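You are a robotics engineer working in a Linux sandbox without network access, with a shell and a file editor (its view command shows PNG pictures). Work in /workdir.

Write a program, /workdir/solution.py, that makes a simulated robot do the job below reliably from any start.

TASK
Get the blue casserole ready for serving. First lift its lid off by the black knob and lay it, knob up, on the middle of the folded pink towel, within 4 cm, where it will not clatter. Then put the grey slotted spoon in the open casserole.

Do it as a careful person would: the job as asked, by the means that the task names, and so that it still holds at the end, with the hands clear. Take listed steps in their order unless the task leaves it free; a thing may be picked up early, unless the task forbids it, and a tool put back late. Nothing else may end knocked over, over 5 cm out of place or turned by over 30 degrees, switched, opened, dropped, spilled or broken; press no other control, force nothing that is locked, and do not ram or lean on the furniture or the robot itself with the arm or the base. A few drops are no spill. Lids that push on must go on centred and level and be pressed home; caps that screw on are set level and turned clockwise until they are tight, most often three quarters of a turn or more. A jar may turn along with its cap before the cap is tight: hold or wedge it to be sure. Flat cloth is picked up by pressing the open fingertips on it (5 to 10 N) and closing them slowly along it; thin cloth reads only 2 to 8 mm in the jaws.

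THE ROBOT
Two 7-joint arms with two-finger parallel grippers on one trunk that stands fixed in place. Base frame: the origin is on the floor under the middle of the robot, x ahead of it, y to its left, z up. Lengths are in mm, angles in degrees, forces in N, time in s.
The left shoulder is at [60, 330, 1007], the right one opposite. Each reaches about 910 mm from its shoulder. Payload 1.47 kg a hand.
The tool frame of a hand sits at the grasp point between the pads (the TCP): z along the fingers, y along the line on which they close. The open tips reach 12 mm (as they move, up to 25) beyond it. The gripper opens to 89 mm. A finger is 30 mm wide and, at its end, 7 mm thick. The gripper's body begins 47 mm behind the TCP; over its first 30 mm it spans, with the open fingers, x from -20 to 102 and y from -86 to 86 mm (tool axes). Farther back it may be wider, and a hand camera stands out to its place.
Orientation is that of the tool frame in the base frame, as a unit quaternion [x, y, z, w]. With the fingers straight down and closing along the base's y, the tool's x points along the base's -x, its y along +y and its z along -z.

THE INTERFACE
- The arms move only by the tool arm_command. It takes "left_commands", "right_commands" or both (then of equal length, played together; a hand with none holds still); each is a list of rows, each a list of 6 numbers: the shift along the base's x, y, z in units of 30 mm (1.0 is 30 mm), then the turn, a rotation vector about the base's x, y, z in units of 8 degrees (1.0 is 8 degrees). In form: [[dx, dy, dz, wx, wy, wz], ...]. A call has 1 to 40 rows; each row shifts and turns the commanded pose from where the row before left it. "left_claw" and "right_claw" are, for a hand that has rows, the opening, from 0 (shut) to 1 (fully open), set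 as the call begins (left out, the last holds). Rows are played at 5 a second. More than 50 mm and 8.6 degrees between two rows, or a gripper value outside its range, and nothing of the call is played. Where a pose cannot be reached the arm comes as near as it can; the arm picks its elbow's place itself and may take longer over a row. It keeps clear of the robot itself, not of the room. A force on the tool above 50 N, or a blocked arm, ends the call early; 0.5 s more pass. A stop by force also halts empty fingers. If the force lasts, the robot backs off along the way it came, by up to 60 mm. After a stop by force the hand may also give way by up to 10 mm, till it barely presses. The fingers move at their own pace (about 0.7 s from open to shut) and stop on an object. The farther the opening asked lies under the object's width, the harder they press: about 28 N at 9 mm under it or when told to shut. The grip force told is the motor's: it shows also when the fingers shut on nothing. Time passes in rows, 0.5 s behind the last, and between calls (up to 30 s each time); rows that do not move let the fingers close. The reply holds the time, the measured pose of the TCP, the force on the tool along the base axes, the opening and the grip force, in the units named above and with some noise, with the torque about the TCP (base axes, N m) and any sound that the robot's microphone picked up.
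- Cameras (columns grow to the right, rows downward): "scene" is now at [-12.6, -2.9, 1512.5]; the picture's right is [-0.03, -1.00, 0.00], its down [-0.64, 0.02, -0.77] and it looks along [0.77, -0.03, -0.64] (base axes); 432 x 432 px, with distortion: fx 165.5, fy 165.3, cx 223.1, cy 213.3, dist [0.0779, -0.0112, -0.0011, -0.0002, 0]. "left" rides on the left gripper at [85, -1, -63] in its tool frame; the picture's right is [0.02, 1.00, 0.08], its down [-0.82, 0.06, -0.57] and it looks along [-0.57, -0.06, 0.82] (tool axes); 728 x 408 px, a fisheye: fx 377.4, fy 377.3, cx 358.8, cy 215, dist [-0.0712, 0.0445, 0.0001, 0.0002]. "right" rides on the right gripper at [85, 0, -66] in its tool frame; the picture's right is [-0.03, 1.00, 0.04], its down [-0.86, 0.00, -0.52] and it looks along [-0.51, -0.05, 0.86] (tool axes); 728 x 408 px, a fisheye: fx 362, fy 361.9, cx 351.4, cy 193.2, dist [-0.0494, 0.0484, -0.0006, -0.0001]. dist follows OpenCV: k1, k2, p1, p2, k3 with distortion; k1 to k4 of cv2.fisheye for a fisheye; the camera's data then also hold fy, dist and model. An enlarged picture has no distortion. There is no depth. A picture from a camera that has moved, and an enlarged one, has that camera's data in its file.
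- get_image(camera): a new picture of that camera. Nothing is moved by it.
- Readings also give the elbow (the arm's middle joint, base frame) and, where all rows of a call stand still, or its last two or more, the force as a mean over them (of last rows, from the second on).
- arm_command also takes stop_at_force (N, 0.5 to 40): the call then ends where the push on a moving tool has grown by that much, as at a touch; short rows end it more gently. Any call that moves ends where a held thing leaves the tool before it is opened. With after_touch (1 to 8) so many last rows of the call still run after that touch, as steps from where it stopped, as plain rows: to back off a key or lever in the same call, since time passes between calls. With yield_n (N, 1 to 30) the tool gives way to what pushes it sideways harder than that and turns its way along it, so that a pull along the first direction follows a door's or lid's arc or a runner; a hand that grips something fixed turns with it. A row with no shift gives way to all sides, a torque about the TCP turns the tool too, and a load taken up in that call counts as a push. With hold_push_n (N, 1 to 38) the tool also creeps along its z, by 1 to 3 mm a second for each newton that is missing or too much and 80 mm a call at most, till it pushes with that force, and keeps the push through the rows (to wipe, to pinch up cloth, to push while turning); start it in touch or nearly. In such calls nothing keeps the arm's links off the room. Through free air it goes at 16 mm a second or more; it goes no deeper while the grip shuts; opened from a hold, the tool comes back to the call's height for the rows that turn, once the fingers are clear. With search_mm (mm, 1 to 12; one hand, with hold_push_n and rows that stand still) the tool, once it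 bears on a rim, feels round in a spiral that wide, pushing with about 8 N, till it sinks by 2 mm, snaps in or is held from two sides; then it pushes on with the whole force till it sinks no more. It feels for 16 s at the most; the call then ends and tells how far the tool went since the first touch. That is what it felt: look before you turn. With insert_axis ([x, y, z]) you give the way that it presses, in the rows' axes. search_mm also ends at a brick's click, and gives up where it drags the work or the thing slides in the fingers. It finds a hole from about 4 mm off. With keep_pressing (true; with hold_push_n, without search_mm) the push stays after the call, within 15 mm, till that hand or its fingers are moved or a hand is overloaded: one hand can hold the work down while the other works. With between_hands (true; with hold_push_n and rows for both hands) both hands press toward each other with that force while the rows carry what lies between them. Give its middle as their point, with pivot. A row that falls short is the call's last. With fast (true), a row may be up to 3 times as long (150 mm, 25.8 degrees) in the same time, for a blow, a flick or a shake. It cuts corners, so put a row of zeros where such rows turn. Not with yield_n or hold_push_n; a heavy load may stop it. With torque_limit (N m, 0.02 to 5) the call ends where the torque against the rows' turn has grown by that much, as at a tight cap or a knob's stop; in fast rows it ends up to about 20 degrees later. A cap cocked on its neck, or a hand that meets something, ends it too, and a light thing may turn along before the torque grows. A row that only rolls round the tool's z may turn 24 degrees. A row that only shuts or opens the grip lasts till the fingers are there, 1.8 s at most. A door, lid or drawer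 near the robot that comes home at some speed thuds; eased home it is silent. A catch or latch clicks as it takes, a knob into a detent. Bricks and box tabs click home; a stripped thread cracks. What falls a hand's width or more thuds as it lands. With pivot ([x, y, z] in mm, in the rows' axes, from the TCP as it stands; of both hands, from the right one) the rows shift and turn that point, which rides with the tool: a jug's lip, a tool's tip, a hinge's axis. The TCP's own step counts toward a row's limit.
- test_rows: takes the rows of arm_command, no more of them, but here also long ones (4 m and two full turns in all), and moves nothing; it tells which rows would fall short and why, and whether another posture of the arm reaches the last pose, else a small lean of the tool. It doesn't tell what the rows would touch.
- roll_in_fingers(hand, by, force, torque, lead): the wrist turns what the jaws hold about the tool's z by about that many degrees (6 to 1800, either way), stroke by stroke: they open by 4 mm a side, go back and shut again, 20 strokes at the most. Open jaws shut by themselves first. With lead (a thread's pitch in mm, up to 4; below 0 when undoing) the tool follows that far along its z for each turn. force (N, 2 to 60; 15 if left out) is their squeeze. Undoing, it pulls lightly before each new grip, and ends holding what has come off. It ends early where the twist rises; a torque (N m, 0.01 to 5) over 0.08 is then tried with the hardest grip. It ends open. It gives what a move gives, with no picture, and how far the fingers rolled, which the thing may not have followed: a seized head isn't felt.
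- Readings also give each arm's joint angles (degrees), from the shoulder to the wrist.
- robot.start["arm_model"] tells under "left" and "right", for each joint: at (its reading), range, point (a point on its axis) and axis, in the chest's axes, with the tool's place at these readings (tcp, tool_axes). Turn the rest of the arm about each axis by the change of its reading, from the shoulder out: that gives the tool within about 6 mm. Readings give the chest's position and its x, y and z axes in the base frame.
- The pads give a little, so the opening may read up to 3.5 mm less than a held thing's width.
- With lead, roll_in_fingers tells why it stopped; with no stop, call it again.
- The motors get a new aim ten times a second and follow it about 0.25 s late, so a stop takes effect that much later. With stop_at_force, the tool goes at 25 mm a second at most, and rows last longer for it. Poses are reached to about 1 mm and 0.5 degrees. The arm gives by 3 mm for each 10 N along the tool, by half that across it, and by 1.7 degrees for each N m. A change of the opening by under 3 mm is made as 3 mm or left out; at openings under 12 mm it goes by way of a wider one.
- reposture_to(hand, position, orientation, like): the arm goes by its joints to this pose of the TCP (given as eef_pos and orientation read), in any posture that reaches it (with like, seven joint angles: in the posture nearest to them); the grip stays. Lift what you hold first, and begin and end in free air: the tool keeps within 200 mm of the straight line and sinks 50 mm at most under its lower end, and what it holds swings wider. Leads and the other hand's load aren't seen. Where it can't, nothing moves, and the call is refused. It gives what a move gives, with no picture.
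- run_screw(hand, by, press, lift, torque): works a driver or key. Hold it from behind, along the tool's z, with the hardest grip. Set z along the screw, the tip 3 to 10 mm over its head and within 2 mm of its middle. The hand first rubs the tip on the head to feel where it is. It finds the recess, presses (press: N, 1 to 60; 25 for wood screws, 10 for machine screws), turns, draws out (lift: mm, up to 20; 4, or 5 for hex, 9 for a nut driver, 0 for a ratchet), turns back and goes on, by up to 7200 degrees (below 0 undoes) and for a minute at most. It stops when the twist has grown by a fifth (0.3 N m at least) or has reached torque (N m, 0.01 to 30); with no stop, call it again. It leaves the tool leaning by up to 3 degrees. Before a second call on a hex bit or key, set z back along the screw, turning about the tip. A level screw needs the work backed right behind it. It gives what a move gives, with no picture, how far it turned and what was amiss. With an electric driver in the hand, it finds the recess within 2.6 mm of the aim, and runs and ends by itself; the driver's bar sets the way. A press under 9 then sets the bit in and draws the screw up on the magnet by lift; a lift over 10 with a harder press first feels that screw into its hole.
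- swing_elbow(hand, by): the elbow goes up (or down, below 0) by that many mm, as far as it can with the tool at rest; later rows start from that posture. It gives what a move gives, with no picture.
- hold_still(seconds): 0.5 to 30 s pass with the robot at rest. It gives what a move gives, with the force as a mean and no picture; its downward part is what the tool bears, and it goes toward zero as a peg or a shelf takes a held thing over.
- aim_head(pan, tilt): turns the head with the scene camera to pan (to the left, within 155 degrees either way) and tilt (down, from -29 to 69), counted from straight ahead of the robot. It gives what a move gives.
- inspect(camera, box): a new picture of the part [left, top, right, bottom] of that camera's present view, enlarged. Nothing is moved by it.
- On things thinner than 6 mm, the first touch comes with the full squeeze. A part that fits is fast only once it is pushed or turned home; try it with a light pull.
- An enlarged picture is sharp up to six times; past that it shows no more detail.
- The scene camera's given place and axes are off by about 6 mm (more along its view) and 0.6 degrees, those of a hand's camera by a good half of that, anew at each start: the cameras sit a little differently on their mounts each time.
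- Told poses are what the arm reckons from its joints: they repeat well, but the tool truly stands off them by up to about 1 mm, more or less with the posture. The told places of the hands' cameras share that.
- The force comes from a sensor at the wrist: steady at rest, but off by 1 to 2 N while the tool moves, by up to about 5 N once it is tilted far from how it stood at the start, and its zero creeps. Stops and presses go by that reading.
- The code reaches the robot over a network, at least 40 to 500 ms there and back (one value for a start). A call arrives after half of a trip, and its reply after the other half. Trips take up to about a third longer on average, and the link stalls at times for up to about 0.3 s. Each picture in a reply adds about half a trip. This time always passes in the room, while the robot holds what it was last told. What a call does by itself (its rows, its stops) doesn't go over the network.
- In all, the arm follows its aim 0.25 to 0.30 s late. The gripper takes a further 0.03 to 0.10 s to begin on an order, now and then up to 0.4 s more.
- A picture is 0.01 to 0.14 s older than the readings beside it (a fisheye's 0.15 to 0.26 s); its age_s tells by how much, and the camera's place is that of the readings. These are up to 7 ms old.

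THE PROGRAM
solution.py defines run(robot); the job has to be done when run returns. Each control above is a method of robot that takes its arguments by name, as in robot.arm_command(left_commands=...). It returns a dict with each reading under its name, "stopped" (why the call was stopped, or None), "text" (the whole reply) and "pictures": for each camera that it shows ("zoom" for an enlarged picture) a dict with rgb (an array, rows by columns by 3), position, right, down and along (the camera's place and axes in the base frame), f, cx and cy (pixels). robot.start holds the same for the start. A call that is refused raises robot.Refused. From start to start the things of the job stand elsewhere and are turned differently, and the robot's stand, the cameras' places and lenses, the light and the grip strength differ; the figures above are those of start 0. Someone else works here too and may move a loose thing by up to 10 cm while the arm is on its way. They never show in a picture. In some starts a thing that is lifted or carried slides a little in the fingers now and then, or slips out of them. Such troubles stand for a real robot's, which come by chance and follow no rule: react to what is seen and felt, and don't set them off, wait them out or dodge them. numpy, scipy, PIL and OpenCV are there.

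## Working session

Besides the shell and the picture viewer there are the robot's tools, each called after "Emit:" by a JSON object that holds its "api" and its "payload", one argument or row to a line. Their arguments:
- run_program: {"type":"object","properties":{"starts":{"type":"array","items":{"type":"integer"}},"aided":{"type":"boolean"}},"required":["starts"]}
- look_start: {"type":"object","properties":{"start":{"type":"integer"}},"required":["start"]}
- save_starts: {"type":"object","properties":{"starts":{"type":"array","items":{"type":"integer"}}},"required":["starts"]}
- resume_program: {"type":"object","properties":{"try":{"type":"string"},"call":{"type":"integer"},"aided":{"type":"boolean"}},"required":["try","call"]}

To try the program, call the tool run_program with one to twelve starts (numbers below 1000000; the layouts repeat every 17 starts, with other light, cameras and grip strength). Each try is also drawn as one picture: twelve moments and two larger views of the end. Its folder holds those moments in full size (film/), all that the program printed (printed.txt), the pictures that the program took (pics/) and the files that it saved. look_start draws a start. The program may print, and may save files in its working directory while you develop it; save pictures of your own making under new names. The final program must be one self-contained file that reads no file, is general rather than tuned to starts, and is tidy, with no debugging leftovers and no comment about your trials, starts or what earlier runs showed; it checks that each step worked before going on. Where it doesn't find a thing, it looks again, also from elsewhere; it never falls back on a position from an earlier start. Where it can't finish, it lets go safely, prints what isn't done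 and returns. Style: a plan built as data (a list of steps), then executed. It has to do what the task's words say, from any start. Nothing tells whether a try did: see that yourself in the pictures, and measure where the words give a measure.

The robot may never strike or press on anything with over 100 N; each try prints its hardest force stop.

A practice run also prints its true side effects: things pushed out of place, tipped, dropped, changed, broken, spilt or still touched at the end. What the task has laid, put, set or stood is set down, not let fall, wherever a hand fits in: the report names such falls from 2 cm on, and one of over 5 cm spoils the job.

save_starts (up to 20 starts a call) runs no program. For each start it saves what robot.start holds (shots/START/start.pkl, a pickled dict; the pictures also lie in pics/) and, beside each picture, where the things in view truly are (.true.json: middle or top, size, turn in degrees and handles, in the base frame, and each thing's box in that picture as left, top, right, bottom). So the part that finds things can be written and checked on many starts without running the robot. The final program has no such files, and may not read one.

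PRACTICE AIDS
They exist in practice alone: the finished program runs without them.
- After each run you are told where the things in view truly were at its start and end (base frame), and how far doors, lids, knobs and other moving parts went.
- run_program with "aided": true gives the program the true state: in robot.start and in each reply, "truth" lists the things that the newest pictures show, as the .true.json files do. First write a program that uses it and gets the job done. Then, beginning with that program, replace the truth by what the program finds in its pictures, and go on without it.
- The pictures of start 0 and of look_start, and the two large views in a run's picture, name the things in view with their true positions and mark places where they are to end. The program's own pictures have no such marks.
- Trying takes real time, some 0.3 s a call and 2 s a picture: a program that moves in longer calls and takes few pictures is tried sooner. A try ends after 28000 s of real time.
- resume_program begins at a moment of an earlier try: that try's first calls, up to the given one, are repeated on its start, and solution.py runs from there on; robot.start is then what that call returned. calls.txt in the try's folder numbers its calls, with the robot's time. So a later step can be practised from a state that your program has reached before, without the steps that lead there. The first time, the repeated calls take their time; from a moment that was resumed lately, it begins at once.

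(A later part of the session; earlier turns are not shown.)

View /workdir/dev/m1.png

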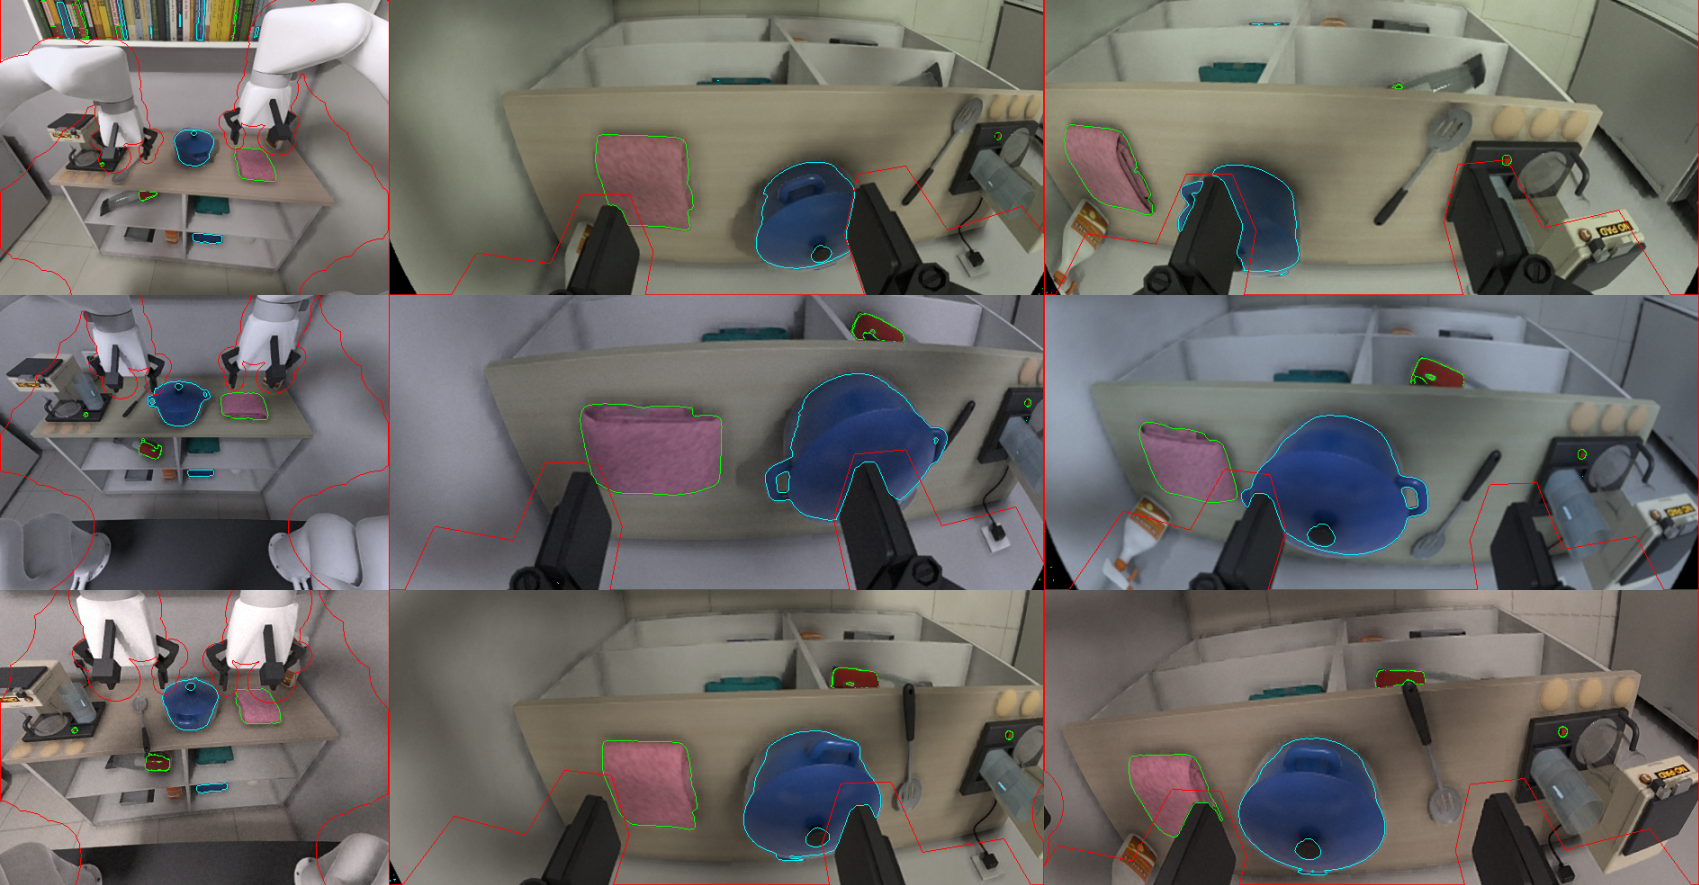

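```bash
cd /workdir && ls -la . src dev && cat src/1_head.py
```

```text
.:
total 44
drwxr-xr-x  8 agent agent 4096 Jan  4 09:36 .
drwxr-xr-x 22 root  root  4096 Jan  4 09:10 ..
drwxr-xr-x  2 agent agent 4096 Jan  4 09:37 dev
drwxr-xr-x  2 agent agent 4096 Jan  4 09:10 pics
drwxr-xr-x  6 agent agent 4096 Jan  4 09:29 runs
drwxr-xr-x 35 agent agent 4096 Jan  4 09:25 shots
-rw-r--r--  1 agent agent 8682 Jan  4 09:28 solution.py
drwxr-xr-x  2 agent agent 4096 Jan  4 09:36 src
drwxr-xr-x  3 agent agent 4096 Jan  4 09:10 start0

dev:
total 8404
drwxr-xr-x 2 agent agent    4096 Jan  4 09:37 .
drwxr-xr-x 8 agent agent    4096 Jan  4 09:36 ..
-rw-r--r-- 1 agent agent    2400 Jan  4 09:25 base.py
-rwxr-xr-x 1 agent agent     158 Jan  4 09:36 build.sh
-rw-r--r-- 1 agent agent    1821 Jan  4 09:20 geo.py
-rw-r--r-- 1 agent agent    1047 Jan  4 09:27 kin.py
-rw-r--r-- 1 agent agent 2063561 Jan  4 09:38 m1.png
-rw-r--r-- 1 agent agent 2159578 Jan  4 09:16 m2.png
-rw-r--r-- 1 agent agent 2258244 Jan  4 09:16 m3.png
-rw-r--r-- 1 agent agent 2029230 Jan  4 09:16 m4.png
-rw-r--r-- 1 agent agent     616 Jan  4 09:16 mont.py
-rw-r--r-- 1 agent agent   43856 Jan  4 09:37 sol.py
-rw-r--r-- 1 agent agent    1359 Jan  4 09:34 t1.py
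-rw-r--r-- 1 agent agent    1100 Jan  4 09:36 t2.py
-rw-r--r-- 1 agent agent     674 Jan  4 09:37 t3.py

src:
total 60
drwxr-xr-x 2 agent agent  4096 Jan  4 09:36 .
drwxr-xr-x 8 agent agent  4096 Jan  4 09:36 ..
-rw-r--r-- 1 agent agent  4828 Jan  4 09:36 1_head.py
-rw-r--r-- 1 agent agent 19379 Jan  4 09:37 2_vision.py
-rw-r--r-- 1 agent agent  8968 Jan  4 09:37 3_arm.py
-rw-r--r-- 1 agent agent 10681 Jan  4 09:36 4_plan.py
-rw-r--r-- 1 agent agent     0 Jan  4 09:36 5_job.py
"""Get the blue casserole ready for serving.

The lid is lifted by its knob and laid on the pink towel; then the slotted spoon is leant in the
pot, bowl on the bottom and grip on the rim. Things are found by fitting their outlines to the
pictures, and moves are checked on a model of the arms before they are made. PLAN, at the end,
lists the steps. Lengths are in mm, angles in degrees, forces in N; poses are 4 x 4 matrices.
"""
from collections import Counter, namedtuple
from itertools import product

import cv2
import numpy as np
from scipy.spatial import cKDTree
from scipy.spatial.transform import Rotation

# The casserole's shape in radii of its lid. Rings are (radius, height).
USUAL_RADIUS = 120.0
RIM_HEIGHT, KNOB_HEIGHT = 0.906, 1.292                       # over the worktop, with the lid on
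POT_RINGS = [(0.91, 0.0), (0.94, 0.07), (0.99, RIM_HEIGHT)]
INNER_RIM, INNER_FLOOR = (0.96, RIM_HEIGHT), (0.89, 0.04)
KNOB_RINGS = [(0.14, 0.045), (0.165, 0.015), (0.16, -0.03)]  # from the middle of the knob's head
LID_RINGS = [(1.0, -0.38), (0.98, -0.35), (0.5, -0.21), (0.1, -0.16)]
LID_DEPTH, DOME_DEPTH = 0.442, 0.175                         # foot, and dome beside the knob

USUAL_TOWEL = (226.0, 162.0)
TOWEL_HEIGHT = 56.0

# The spoon's frame lies in the middle of its grip, x toward the bowl and z up.
GRIP_HALF, GRIP_HEIGHT, GRIP_WIDTH = 60.0, 9.0, 24.0
BOWL_MIDDLE, BOWL_HALF = 214.0, (50.0, 33.0)
BOWL_FOOT = np.array([254.0, 0.0, 2.0])                      # what it stands on when it leans

# The hands.
FULL_OPENING, KNOB_OPENING, SPOON_OPENING = 89.0, 64.0, 46.0
FINGER_HALF = 15.0
CAMERA_PLACE = np.array([85.0, 0.0, -64.0])
VIEW_TILT = 33.0        # at this tilt a hand's camera looks straight down
VIEW_HEIGHT = 365.0     # of that camera over the worktop
WRIST_BACK, WRIST_ASIDE, ARM_SPAN = 247.0, 76.0, 638.0
CLUTTER_HEIGHT = 270.0  # assumed for whatever else stands on the worktop
UP = np.array([0.0, 0.0, 1.0])


class Setback(Exception):
    """A step didn't do what it should."""


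# ---------------------------------------------------------------- geometry

def length(v):
    return np.linalg.norm(v, axis=-1)


def unit(v):
    return v / (length(v)[..., None] + 1e-9)


def heading(angle):
    return np.array([np.cos(np.radians(angle)), np.sin(np.radians(angle)), 0.0])


def bearing(v):
    return np.degrees(np.arctan2(v[1], v[0]))


def wrapped(angle):
    return (angle + 180.0) % 360.0 - 180.0


def apart(a, b):
    """The level distance between points."""
    return length(a[..., :2] - b[..., :2])


def at_height(point, z):
    return np.array([point[0], point[1], z])


def turned(yaw=0.0, pitch=0.0, roll=0.0):
    return Rotation.from_euler("ZYX", [yaw, pitch, roll], degrees=True).as_matrix()


def pose(place=(0.0, 0.0, 0.0), axes=np.eye(3)):
    matrix = np.eye(4)
    matrix[:3, :3], matrix[:3, 3] = axes, place
    return matrix


def raised(matrix, by):
    return pose(UP * by) @ matrix


def placed(matrix, points):
    """Points given in a frame, or in each of a stack of frames, as points of the base frame."""
    return points @ np.swapaxes(matrix[..., :3, :3], -1, -2) + matrix[..., None, :3, 3]


def slant(matrix):
    return np.degrees(np.arccos(np.clip(matrix[2, 2], -1, 1)))


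def hand_axes(yaw, tilt):
    """Fingers down and tilted toward yaw, with the camera on the upper side."""
    return turned(yaw, -tilt, 180.0)


def difference(a, b):
    """The shift and the rotation vector that lead from pose a to pose b."""
    return b[:3, 3] - a[:3, 3], Rotation.from_matrix(b[:3, :3] @ a[:3, :3].T).as_rotvec(degrees=True)


def between(a, b, share):
    shift, turn = difference(a, b)
    part = Rotation.from_rotvec(turn * share, degrees=True).as_matrix()
    return pose(a[:3, 3] + shift * share, part @ a[:3, :3])


def strides(a, b, shift, turn):
    """How many steps of that shift and turn it takes from pose a to pose b."""
    whole_shift, whole_turn = difference(a, b)
    return max(length(whole_shift) / shift, length(whole_turn) / turn, 1e-3)


CIRCLE = np.array([heading(a) for a in range(0, 360, 12)])


def rings(profile, radius):
    return np.concatenate([(CIRCLE * r + UP * z) * radius for r, z in profile])


def climb(score, start, steps, halvings=3):
    """The values near start that score best, by a pattern search."""
    best, top = np.array(start, float), score(np.array(start, float))
    moves = np.concatenate([np.diag(steps), -np.diag(steps)]).astype(float)
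    moves = moves[moves.any(axis=1)]
    for _ in range(halvings + 1):
        for _ in range(25):
            before = top
            for move in moves:
                value = score(best + move)
                if value > top:
                    best, top = best + move, value
            if top == before:
                break
        moves /= 2
    return best
```

```bash
cd /workdir && cat src/2_vision.py
```

```text
# ---------------------------------------------------------------- pictures

class View:
    """A picture with its camera, its colours, and the pixels that the robot doesn't hide."""

    def __init__(self, picture, camera, arms, offset):
        self.data = picture
        self.place = np.array(picture["position"], float) + offset
        self.axes = np.array([picture["right"], picture["down"], picture["along"]], float)
        self.focus = np.array([picture["f"], picture.get("fy", picture["f"])])
        self.middle = np.array([picture["cx"], picture["cy"]])
        rgb = white_balanced(cv2.GaussianBlur(np.asarray(picture["rgb"], np.float32), (0, 0), 0.8) + 4)
        self.size = np.array(rgb.shape[1::-1])
        red, green, blue = rgb.transpose(2, 0, 1)
        high, low = rgb.max(axis=2), rgb.min(axis=2)
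        self.blue = (blue > 1.28 * red) & (blue > 1.14 * green)
        self.pink = (red * blue > 1.35 * green ** 2) & (red > blue) & (blue > 0.55 * red)
        self.gaudy = (high > 2.4 * low) & ~self.blue & ~self.pink
        # Logarithms of the colours and of a lightness that is low for black and grey alone.
        self.tones = np.log(np.dstack([rgb, high + 1.5 * (high - low)]))
        self.clear = np.ones(rgb.shape[:2], np.uint8)
        for arm in arms:
            self.mask_arm(arm, own=arm.side == camera)

    def mask_arm(self, arm, own):
        if own:
            for box in finger_boxes(arm.opening):
                self.clear[self.outline(placed(arm.tool, box)) > 0] = 0
            return
        for middle, radius in zip(*arm.balls(arm.joints, arm.opening)):
            sight = unit(middle - self.place)
            if sight @ self.axes[2] > 0.3:
                across = unit(np.cross(sight, self.axes[1]))
                disc = CIRCLE[:, :2] @ np.array([across, np.cross(sight, across)])
                self.clear[self.outline(middle + disc * (radius + 8)) > 0] = 0

    def pixels(self, points):
        x, y, z = np.moveaxis((points - self.place) @ self.axes.T, -1, 0)
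        k = self.data.get("dist")
        if self.data.get("model") == "fisheye":
            r = np.hypot(x, y) + 1e-9
            t = np.arctan2(r, z)
            scale = t * np.polyval([k[3], k[2], k[1], k[0], 1], t * t) / r
        else:
            scale = 1 / np.maximum(z, 1.0)
            if k is not None:
                scale = scale * np.polyval([k[4], k[1], k[0], 1], np.minimum((x * x + y * y) * scale ** 2, 3))
        return np.stack([x * scale, y * scale], axis=-1) * self.focus + self.middle

    def ray(self, pixel):
        flat = ((np.asarray(pixel, float) - self.middle) / self.focus).reshape(1, 1, 2)
        if "dist" in self.data:
            lens = cv2.fisheye if self.data.get("model") == "fisheye" else cv2
            flat = lens.undistortPoints(flat, np.eye(3), np.array(self.data["dist"], float))
        return unit(np.append(flat.ravel(), 1.0) @ self.axes)

    def down_to(self, ray, z):
        return self.place + ray * (z - self.place[2]) / ray[2]

    def sample(self, layer, points):
        """A layer's values at a two-dimensional array of points; zero outside the picture."""
        where = self.pixels(points).astype(np.float32)
        return cv2.remap(np.asarray(layer, np.float32), where, None, cv2.INTER_LINEAR)

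    def shows(self, points):
        return self.sample(self.clear, points) > 0.99

    def outline(self, points):
        """The pixels that a convex body with these corners covers."""
        corners = np.rint(np.clip(self.pixels(points), -4000, 4000) * 8).astype(np.int32)
        return cv2.fillConvexPoly(np.zeros_like(self.clear), cv2.convexHull(corners), 1, shift=3)

    def patches(self, colour):
        """The rays to the largest patches of a colour under the horizon, and their angular radii."""
        mask = cv2.morphologyEx(colour * self.clear, cv2.MORPH_OPEN, disc_kernel(3))
        _, _, stats, middles = cv2.connectedComponentsWithStats(mask)
        found = []
        for i in 1 + np.argsort(-stats[1:, cv2.CC_STAT_AREA])[:3]:
            ray, radius = self.ray(middles[i]), np.sqrt(stats[i, cv2.CC_STAT_AREA] / np.pi)
            if radius > 4 and ray[2] < -0.2:
                found.append((ray, length(self.ray(middles[i] + [radius, 0]) - ray)))
        return found


def white_balanced(rgb):
    """The picture without its colour cast, judged by the coolest of its pale pixels."""
    red, green, blue = np.log(rgb[::3, ::3].reshape(-1, 3).T)
    cool, tint = blue - red, red + blue - 2 * green
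    pale = (cool > -0.6) & (cool < 0.3) & (np.abs(tint) < 0.3) & (green > np.log(22))
    if pale.sum() < 100:
        return rgb
    cool, tint = np.percentile(cool[pale], 70), np.median(tint[pale])
    return rgb * np.exp([cool / 2, tint / 2, -cool / 2]).astype(np.float32)


def disc_kernel(across):
    return cv2.getStructuringElement(cv2.MORPH_ELLIPSE, (across, across))


def level_grid(middle, z, half, cell):
    line = np.arange(-half, half, cell)
    y, x = np.meshgrid(middle[1] + line, middle[0] + line, indexing="ij")
    return np.stack([x, y, np.full(x.shape, z)], axis=-1)


class Match:
    """Compares a body's outline with the pixels of its colour, in several views at once."""

    def __init__(self, views, colour, unknown=None):
        self.votes = []
        for view in views:
            votes = np.where(colour(view), 1.0, -1.0) * view.clear
            if unknown:
                votes[unknown(view) > 0] = 0
            self.votes.append((view, votes.astype(np.float32)))

    def covered(self, body, hole):
        for view, votes in self.votes:
            mask = view.outline(body)
            if hole is not None:
                mask[view.outline(hole) > 0] = 0
            yield votes[mask > 0], (length(body.mean(axis=0) - view.place) / view.focus[0]) ** 2

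    def score(self, body, hole=None):
        return sum(votes.sum() for votes, _ in self.covered(body, hole))

    def confirms(self, body, area, share, hole=None):
        """Whether so many square mm of the body, and that share of what shows of it, have its colour."""
        good, bad = sum(np.array([(votes > 0).sum(), (votes < 0).sum()]) * size
                        for votes, size in self.covered(body, hole))
        return good > area and good > share * (good + bad)


# ---------------------------------------------------------------- casserole and towel

def find_closed_pot(views):
    """The middle of the covered casserole's foot, roughly, or None."""
    shape = rings(POT_RINGS + [(r, z + KNOB_HEIGHT) for r, z in LID_RINGS], USUAL_RADIUS)
    match = Match(views, lambda view: view.blue)
    guesses = [view.place + ray * stretch * USUAL_RADIUS / spread - UP * 0.6 * USUAL_RADIUS
               for view in views for ray, spread in view.patches(view.blue)
               for stretch in np.arange(0.6, 1.15, 0.03)]
    guesses = [foot for foot in guesses if length(foot[:2]) < 1300]
    if not guesses:
        return None

    def score(foot):
        return match.score(shape + foot)
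    foot = climb(score, max(guesses, key=score), [12, 12, 12])
    return foot if match.confirms(shape + foot, 25000, 0.75) else None


def find_open_pot(views, world):
    """The middle of the open casserole's foot, from its blue outer wall, or None."""
    wall, mouth = rings(POT_RINGS, world.radius), rings([INNER_RIM], world.radius)
    lid = placed(world.lid, rings(LID_RINGS + [(1.0, -0.47), (1.0, -0.3)], world.radius * 1.06))
    match = Match(views, lambda view: view.blue, lambda view: view.outline(lid))

    def score(foot):
        return match.score(wall + foot, mouth + foot)
    guesses = [world.pot + [x, y, 0] for x, y in product(range(-125, 126, 25), repeat=2)]
    foot = climb(score, max(guesses, key=score), [10, 10, 0])
    return foot if match.confirms(wall + foot, 4000, 0.7, mouth + foot) else None


def find_pot_yaw(view, world):
    """The direction of the casserole's two handles, seen from above."""
    bar = np.array([[x, y, 0.8] for x in (-1.2, 1.2) for y in np.linspace(-0.22, 0.22, 7)]) * world.radius
    yaws = np.arange(0, 180, 4)
    points = np.array([placed(pose(world.pot, turned(yaw)), bar) for yaw in yaws])
    return yaws[np.argmax(view.sample((view.blue - 0.3) * view.clear, points).sum(axis=1))]


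def spot_knob(view, near, z):
    """Where a dark spot with blue round it appears on the level z, or None."""
    cell = 3.0
    grid = level_grid(near, z, 450, cell)
    clear = view.sample(view.clear, grid)
    blue = view.sample(view.blue * view.clear, grid)
    if blue.sum() * cell ** 2 < 3000:
        return None
    lightness = view.sample(view.tones[..., 3], grid)
    dark = (lightness < np.median(lightness[blue > 0.5]) - 0.3) * (clear - blue)
    ring = disc_kernel(41) - np.pad(disc_kernel(27), 7)

    def mean(layer, kernel):
        return cv2.filter2D(layer, -1, kernel / kernel.sum())
    blue_round = mean(blue, ring) / np.maximum(mean(clear, ring), 0.5)
    score = mean(dark, disc_kernel(13)) * (blue_round > 0.6) * blue_round
    best = np.unravel_index(np.argmax(cv2.GaussianBlur(score, (0, 0), 2)), score.shape)
    return grid[best] if score[best] > 0.3 else None


def knob_fit(views, radius, guess, steps):
    """The middle of the knob's head near a guess, or None."""
    head = rings(KNOB_RINGS, radius)
    match = Match(views, lambda view: ~view.blue)
    knob = climb(lambda place: match.score(head + place), guess, steps)
    lid = Match(views, lambda view: view.blue)
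    surround = head * [2.2, 2.2, 1] + knob
    if match.confirms(head + knob, 600 * len(views), 0.85) and lid.confirms(surround, 1000, 0.7, head + knob):
        return knob
    return None


def lid_fit(views, knob, radius, level):
    """The pose of the lid round its knob, and its radius, which is measured only on a level lid."""
    match = Match(views, lambda view: view.blue)

    def frame(values):
        return pose(knob, turned(0, values[0], values[1]))

    def score(values):
        return match.score(placed(frame(values), rings(LID_RINGS, values[2])))
    best = climb(score, [0, 0, radius], [0, 0, 3] if level else [6, 6, 0])
    return frame(best), best[2]


def find_knob(views, near, radius):
    """The middle of the knob's head from two views of one camera, or None."""
    spots = [spot_knob(view, near, near[2]) for view in views]
    if any(spot is None for spot in spots):
        return None
    rays = [unit(spot - view.place) for spot, view in zip(spots, views)]
    across = [np.eye(3) - np.outer(ray, ray) for ray in rays]
    crossing = np.linalg.lstsq(sum(across), sum(a @ view.place for a, view in zip(across, views)), rcond=None)[0]
    return knob_fit(views, radius, crossing, [1, 1, 2]) if abs(crossing[2] - near[2]) < 130 else None


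Towel = namedtuple("Towel", "middle yaw size")


def find_towel(views, table, size=None):
    """The folded towel, or None. Its size is measured too where none is given."""
    match = Match(views, lambda view: view.pink, lambda view: cv2.dilate(view.blue.astype(np.uint8), disc_kernel(5)))

    def body(values):
        x, y, yaw, long, wide = values
        corners = [[sx * (long / 2 - inset - cx), sy * (wide / 2 - inset - cy), z]
                   for sx, sy, (cx, cy) in product((-1, 1), (-1, 1), ((0, 10), (10, 0)))
                   for inset, z in ((0, 8), (0, 38), (14, TOWEL_HEIGHT))]
        return placed(pose([x, y, table], turned(yaw)), np.array(corners))

    def score(values):
        return match.score(body(values))
    spots = [view.down_to(ray, table + 40) for view in views for ray, _ in view.patches(view.pink)[:2]]
    guesses = [[*(spot + unit(spot * [1, 1, 0]) * behind)[:2], yaw, *(size or USUAL_TOWEL)]
               for spot in spots for behind in (0, 45, 90, 135) for yaw in range(0, 180, 30)]
    if not guesses:
        return None
    starts = sorted(guesses, key=score)[-4:]
    best = max((climb(score, start, [16, 16, 8, 0, 0], 1) for start in starts), key=score)
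    best = climb(score, best, [4, 4, 2] + ([0, 0] if size else [4, 4]), 2)
    if not match.confirms(body(best), 2500, 0.6):
        return None
    return Towel(at_height(best, table + TOWEL_HEIGHT), best[2], tuple(best[3:]))


# ---------------------------------------------------------------- spoon

Spoon = namedtuple("Spoon", "pose scale")


def spoon_edges(gap=2.5):
    """Pairs of points just inside and outside the spoon's outline, and the part that each is on."""
    edges = [((-GRIP_HALF, 0, 0), (-1, 0, 0), 0)]
    edges += [((GRIP_HALF, y, 2), (1, 0, 0), 0) for y in (-4, 0, 4)]
    for side in (-1, 1):
        edges += [((x, side * np.interp(x, [-30, 0, 60], [11.5, 11.3, 8]), 0), (0, side, 0), 0)
                  for x in np.linspace(-48, 54, 12)]
        edges += [((x, side * 5, 3), (0, side, 0), 1) for x in np.linspace(68, 155, 9)]
    edges += [((BOWL_MIDDLE + x * BOWL_HALF[0], y * BOWL_HALF[1], 9), unit(np.array([x / 1.5, y, 0])), 2)
              for x, y, _ in CIRCLE if x > -0.96]
    points, outward, parts = (np.array(column) for column in zip(*edges))
    return points - gap * outward, points + gap * outward, parts


SPOON_INSIDE, SPOON_OUTSIDE, SPOON_PARTS = spoon_edges()


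def spoon_contrast(view, frames):
    """For scaled frames: how clearly each edge point shows, from 0 to 1, and whether it is in view."""
    inside, outside = placed(frames, SPOON_INSIDE), placed(frames, SPOON_OUTSIDE)
    step = view.sample(view.tones, outside) - view.sample(view.tones, inside)
    darker = np.tanh(np.maximum(step[..., 3], 0) / 0.7)
    greyer = np.tanh((np.abs(step[..., 1]) + 2 * np.maximum(step[..., 0] - step[..., 2], 0)) / 0.35)
    return np.where(SPOON_PARTS == 0, darker, greyer), view.shows(inside) & view.shows(outside)


def spoon_scores(views, spoons):
    frames = np.array([spoon.pose @ np.diag([spoon.scale] * 3 + [1]) for spoon in spoons])
    return np.mean([np.where(shown, contrast, 0.3).mean(axis=1)
                    for contrast, shown in (spoon_contrast(view, frames) for view in views)], axis=0)


def spoon_shows(view, spoon):
    """Whether the black grip shows where it should, and the grey shaft or bowl with it."""
    contrast, shown = spoon_contrast(view, (spoon.pose @ np.diag([spoon.scale] * 3 + [1]))[None])
    parts = [contrast[shown & (SPOON_PARTS == part)] for part in range(3)]
    grey = [part.mean() for part in parts[1:] if part.size >= 6]
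    return parts[0].size >= 10 and parts[0].mean() > 0.5 and (not grey or np.mean(grey) > 0.42)


def dark_bars(view, near, z):
    """The two ends of each dark bar that might be the spoon's grip, as they appear on the level z."""
    cell = 2.0
    grid = level_grid(near, z, 600, cell)
    shown = view.shows(grid)
    lightness = np.where(shown, view.sample(view.tones[..., 3], grid), 0).astype(np.float32)
    depth = cv2.morphologyEx(lightness, cv2.MORPH_BLACKHAT, disc_kernel(29)) * shown
    bars = []
    for limit, across in product((0.45, 0.7, 0.95, 1.2), (7, 9)):
        mask = cv2.morphologyEx((depth > limit).astype(np.uint8), cv2.MORPH_CLOSE, disc_kernel(3))
        mask = cv2.morphologyEx(mask, cv2.MORPH_OPEN, disc_kernel(across))
        for contour in cv2.findContours(mask, cv2.RETR_LIST, cv2.CHAIN_APPROX_SIMPLE)[0]:
            middle, sides, angle = cv2.minAreaRect(contour)
            long, wide = max(sides) * cell, min(sides) * cell
            if 70 < long < 240 and 12 < wide < min(50, long / 2.8):
                half = heading(angle if sides[0] > sides[1] else angle + 90) * (long + cell) / 2
                middle = grid[0, 0] + np.append(middle, 0) * cell
                if all(length(middle - (a + b) / 2) > 4 for a, b in bars):
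                    bars.append((middle - half, middle + half))
    return bars


def spoon_through(butt, neck, scale):
    """The spoon whose grip points from butt to neck and meets the shaft at neck."""
    along = unit(neck - butt)
    return Spoon(pose(neck - along * GRIP_HALF * scale, turned(bearing(along), -np.degrees(np.arcsin(along[2])))), scale)


def spoon_fit(views, spoon, in_depth, sized=False):
    """The spoon moved a little to where its outline fits best."""
    def varied(values):
        shift, (yaw, pitch, growth) = values[:3], values[3:]
        return Spoon(spoon.pose @ pose(shift, turned(yaw, pitch)), np.clip(spoon.scale + growth, 0.85, 1.15))
    steps = [4, 2, 4 * in_depth, 1, 3 * in_depth, 0.02 * sized]
    return varied(climb(lambda values: spoon_scores(views, [varied(values)])[0], np.zeros(6), steps))


def find_spoon(views, near, table, scale=None, lying=True):
    """The spoon, lying on the worktop or else at any height and slope, or None."""
    view, low = views[0], table + GRIP_HEIGHT
    bars = dark_bars(view, near, low) + ([] if lying else dark_bars(view, near, low + 110))
    heights = [(0, 0)] if lying else [(z + rise, z) for z in range(0, 150, 6) for rise in range(-72, 97, 8)
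                                      if z + rise >= 0 and z - 1.5 * rise > -25]
    scales = [scale] if scale else np.arange(0.88, 1.1, 0.03) if lying else [1.0]
    starts = []
    for bar in bars:
        for butt, neck in (bar, bar[::-1]):
            ends = [(view.down_to(butt - view.place, low + a), view.down_to(neck - view.place, low + b))
                    for a, b in heights]
            spoons = [spoon_through(a, b, s) for a, b in ends for s in scales if 70 < length(a - b) < 150]
            if lying:
                spoons = [Spoon(s.pose @ pose([x, 0, 0], turned(yaw)), s.scale)
                          for s in spoons for x in (-8, 0, 8, 16) for yaw in (-2, 0, 2)]
            if spoons:
                scores = spoon_scores(views, spoons)
                starts.append((scores.max(), spoons[np.argmax(scores)]))
    starts.sort(key=lambda start: -start[0])
    fits = [spoon_fit(views, spoon, len(views) > 1, scale is None) for _, spoon in starts[:4]]
    fits = [spoon for spoon in fits if all(spoon_shows(v, spoon) for v in views)]
    return fits[np.argmax(spoon_scores(views, fits))] if fits else None


def find_clutter(overhead, front, world):
    """Points of the worktop where something dark or gaudy stands that isn't part of the job."""
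    grid = level_grid(world.pot, world.table + 10, 800, 5.0)

    def marks(view):
        shown, lightness = view.shows(grid), view.sample(view.tones[..., 3], grid)
        usual = np.percentile(view.tones[..., 3][view.clear > 0], 60)
        return shown & ((lightness < usual - 0.8) | (view.sample(view.gaudy, grid) > 0.5)), shown
    taken, _ = marks(overhead)
    confirmed, shown = marks(front)
    taken &= (cv2.dilate(confirmed.astype(np.uint8), disc_kernel(5)) > 0) | ~shown
    points = grid[cv2.morphologyEx(taken.astype(np.uint8), cv2.MORPH_OPEN, disc_kernel(3)) > 0]
    own = [(world.pot, world.radius + 35), (world.lid[:3, 3], world.radius + 10), (world.towel.middle, 115)]
    if world.spoon:
        own += [(middle, radius + 15) for middle, radius in zip(*spoon_balls(world.spoon))]
    front_edge = min(length(middle[:2]) - radius for middle, radius in own) + 35
    points = points[length(points[:, :2]) > front_edge]
    for middle, radius in own:
        points = points[apart(points, middle) > radius]
    return points[:, :2]


def spoon_balls(spoon):
    along = np.array([-50.0, -15, 20, 55, 95, 135, 195, 232]) * spoon.scale
    return placed(spoon.pose, np.outer(along, [1, 0, 0])), np.array([12.0, 12, 11, 9, 7, 7, 33, 33])
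```

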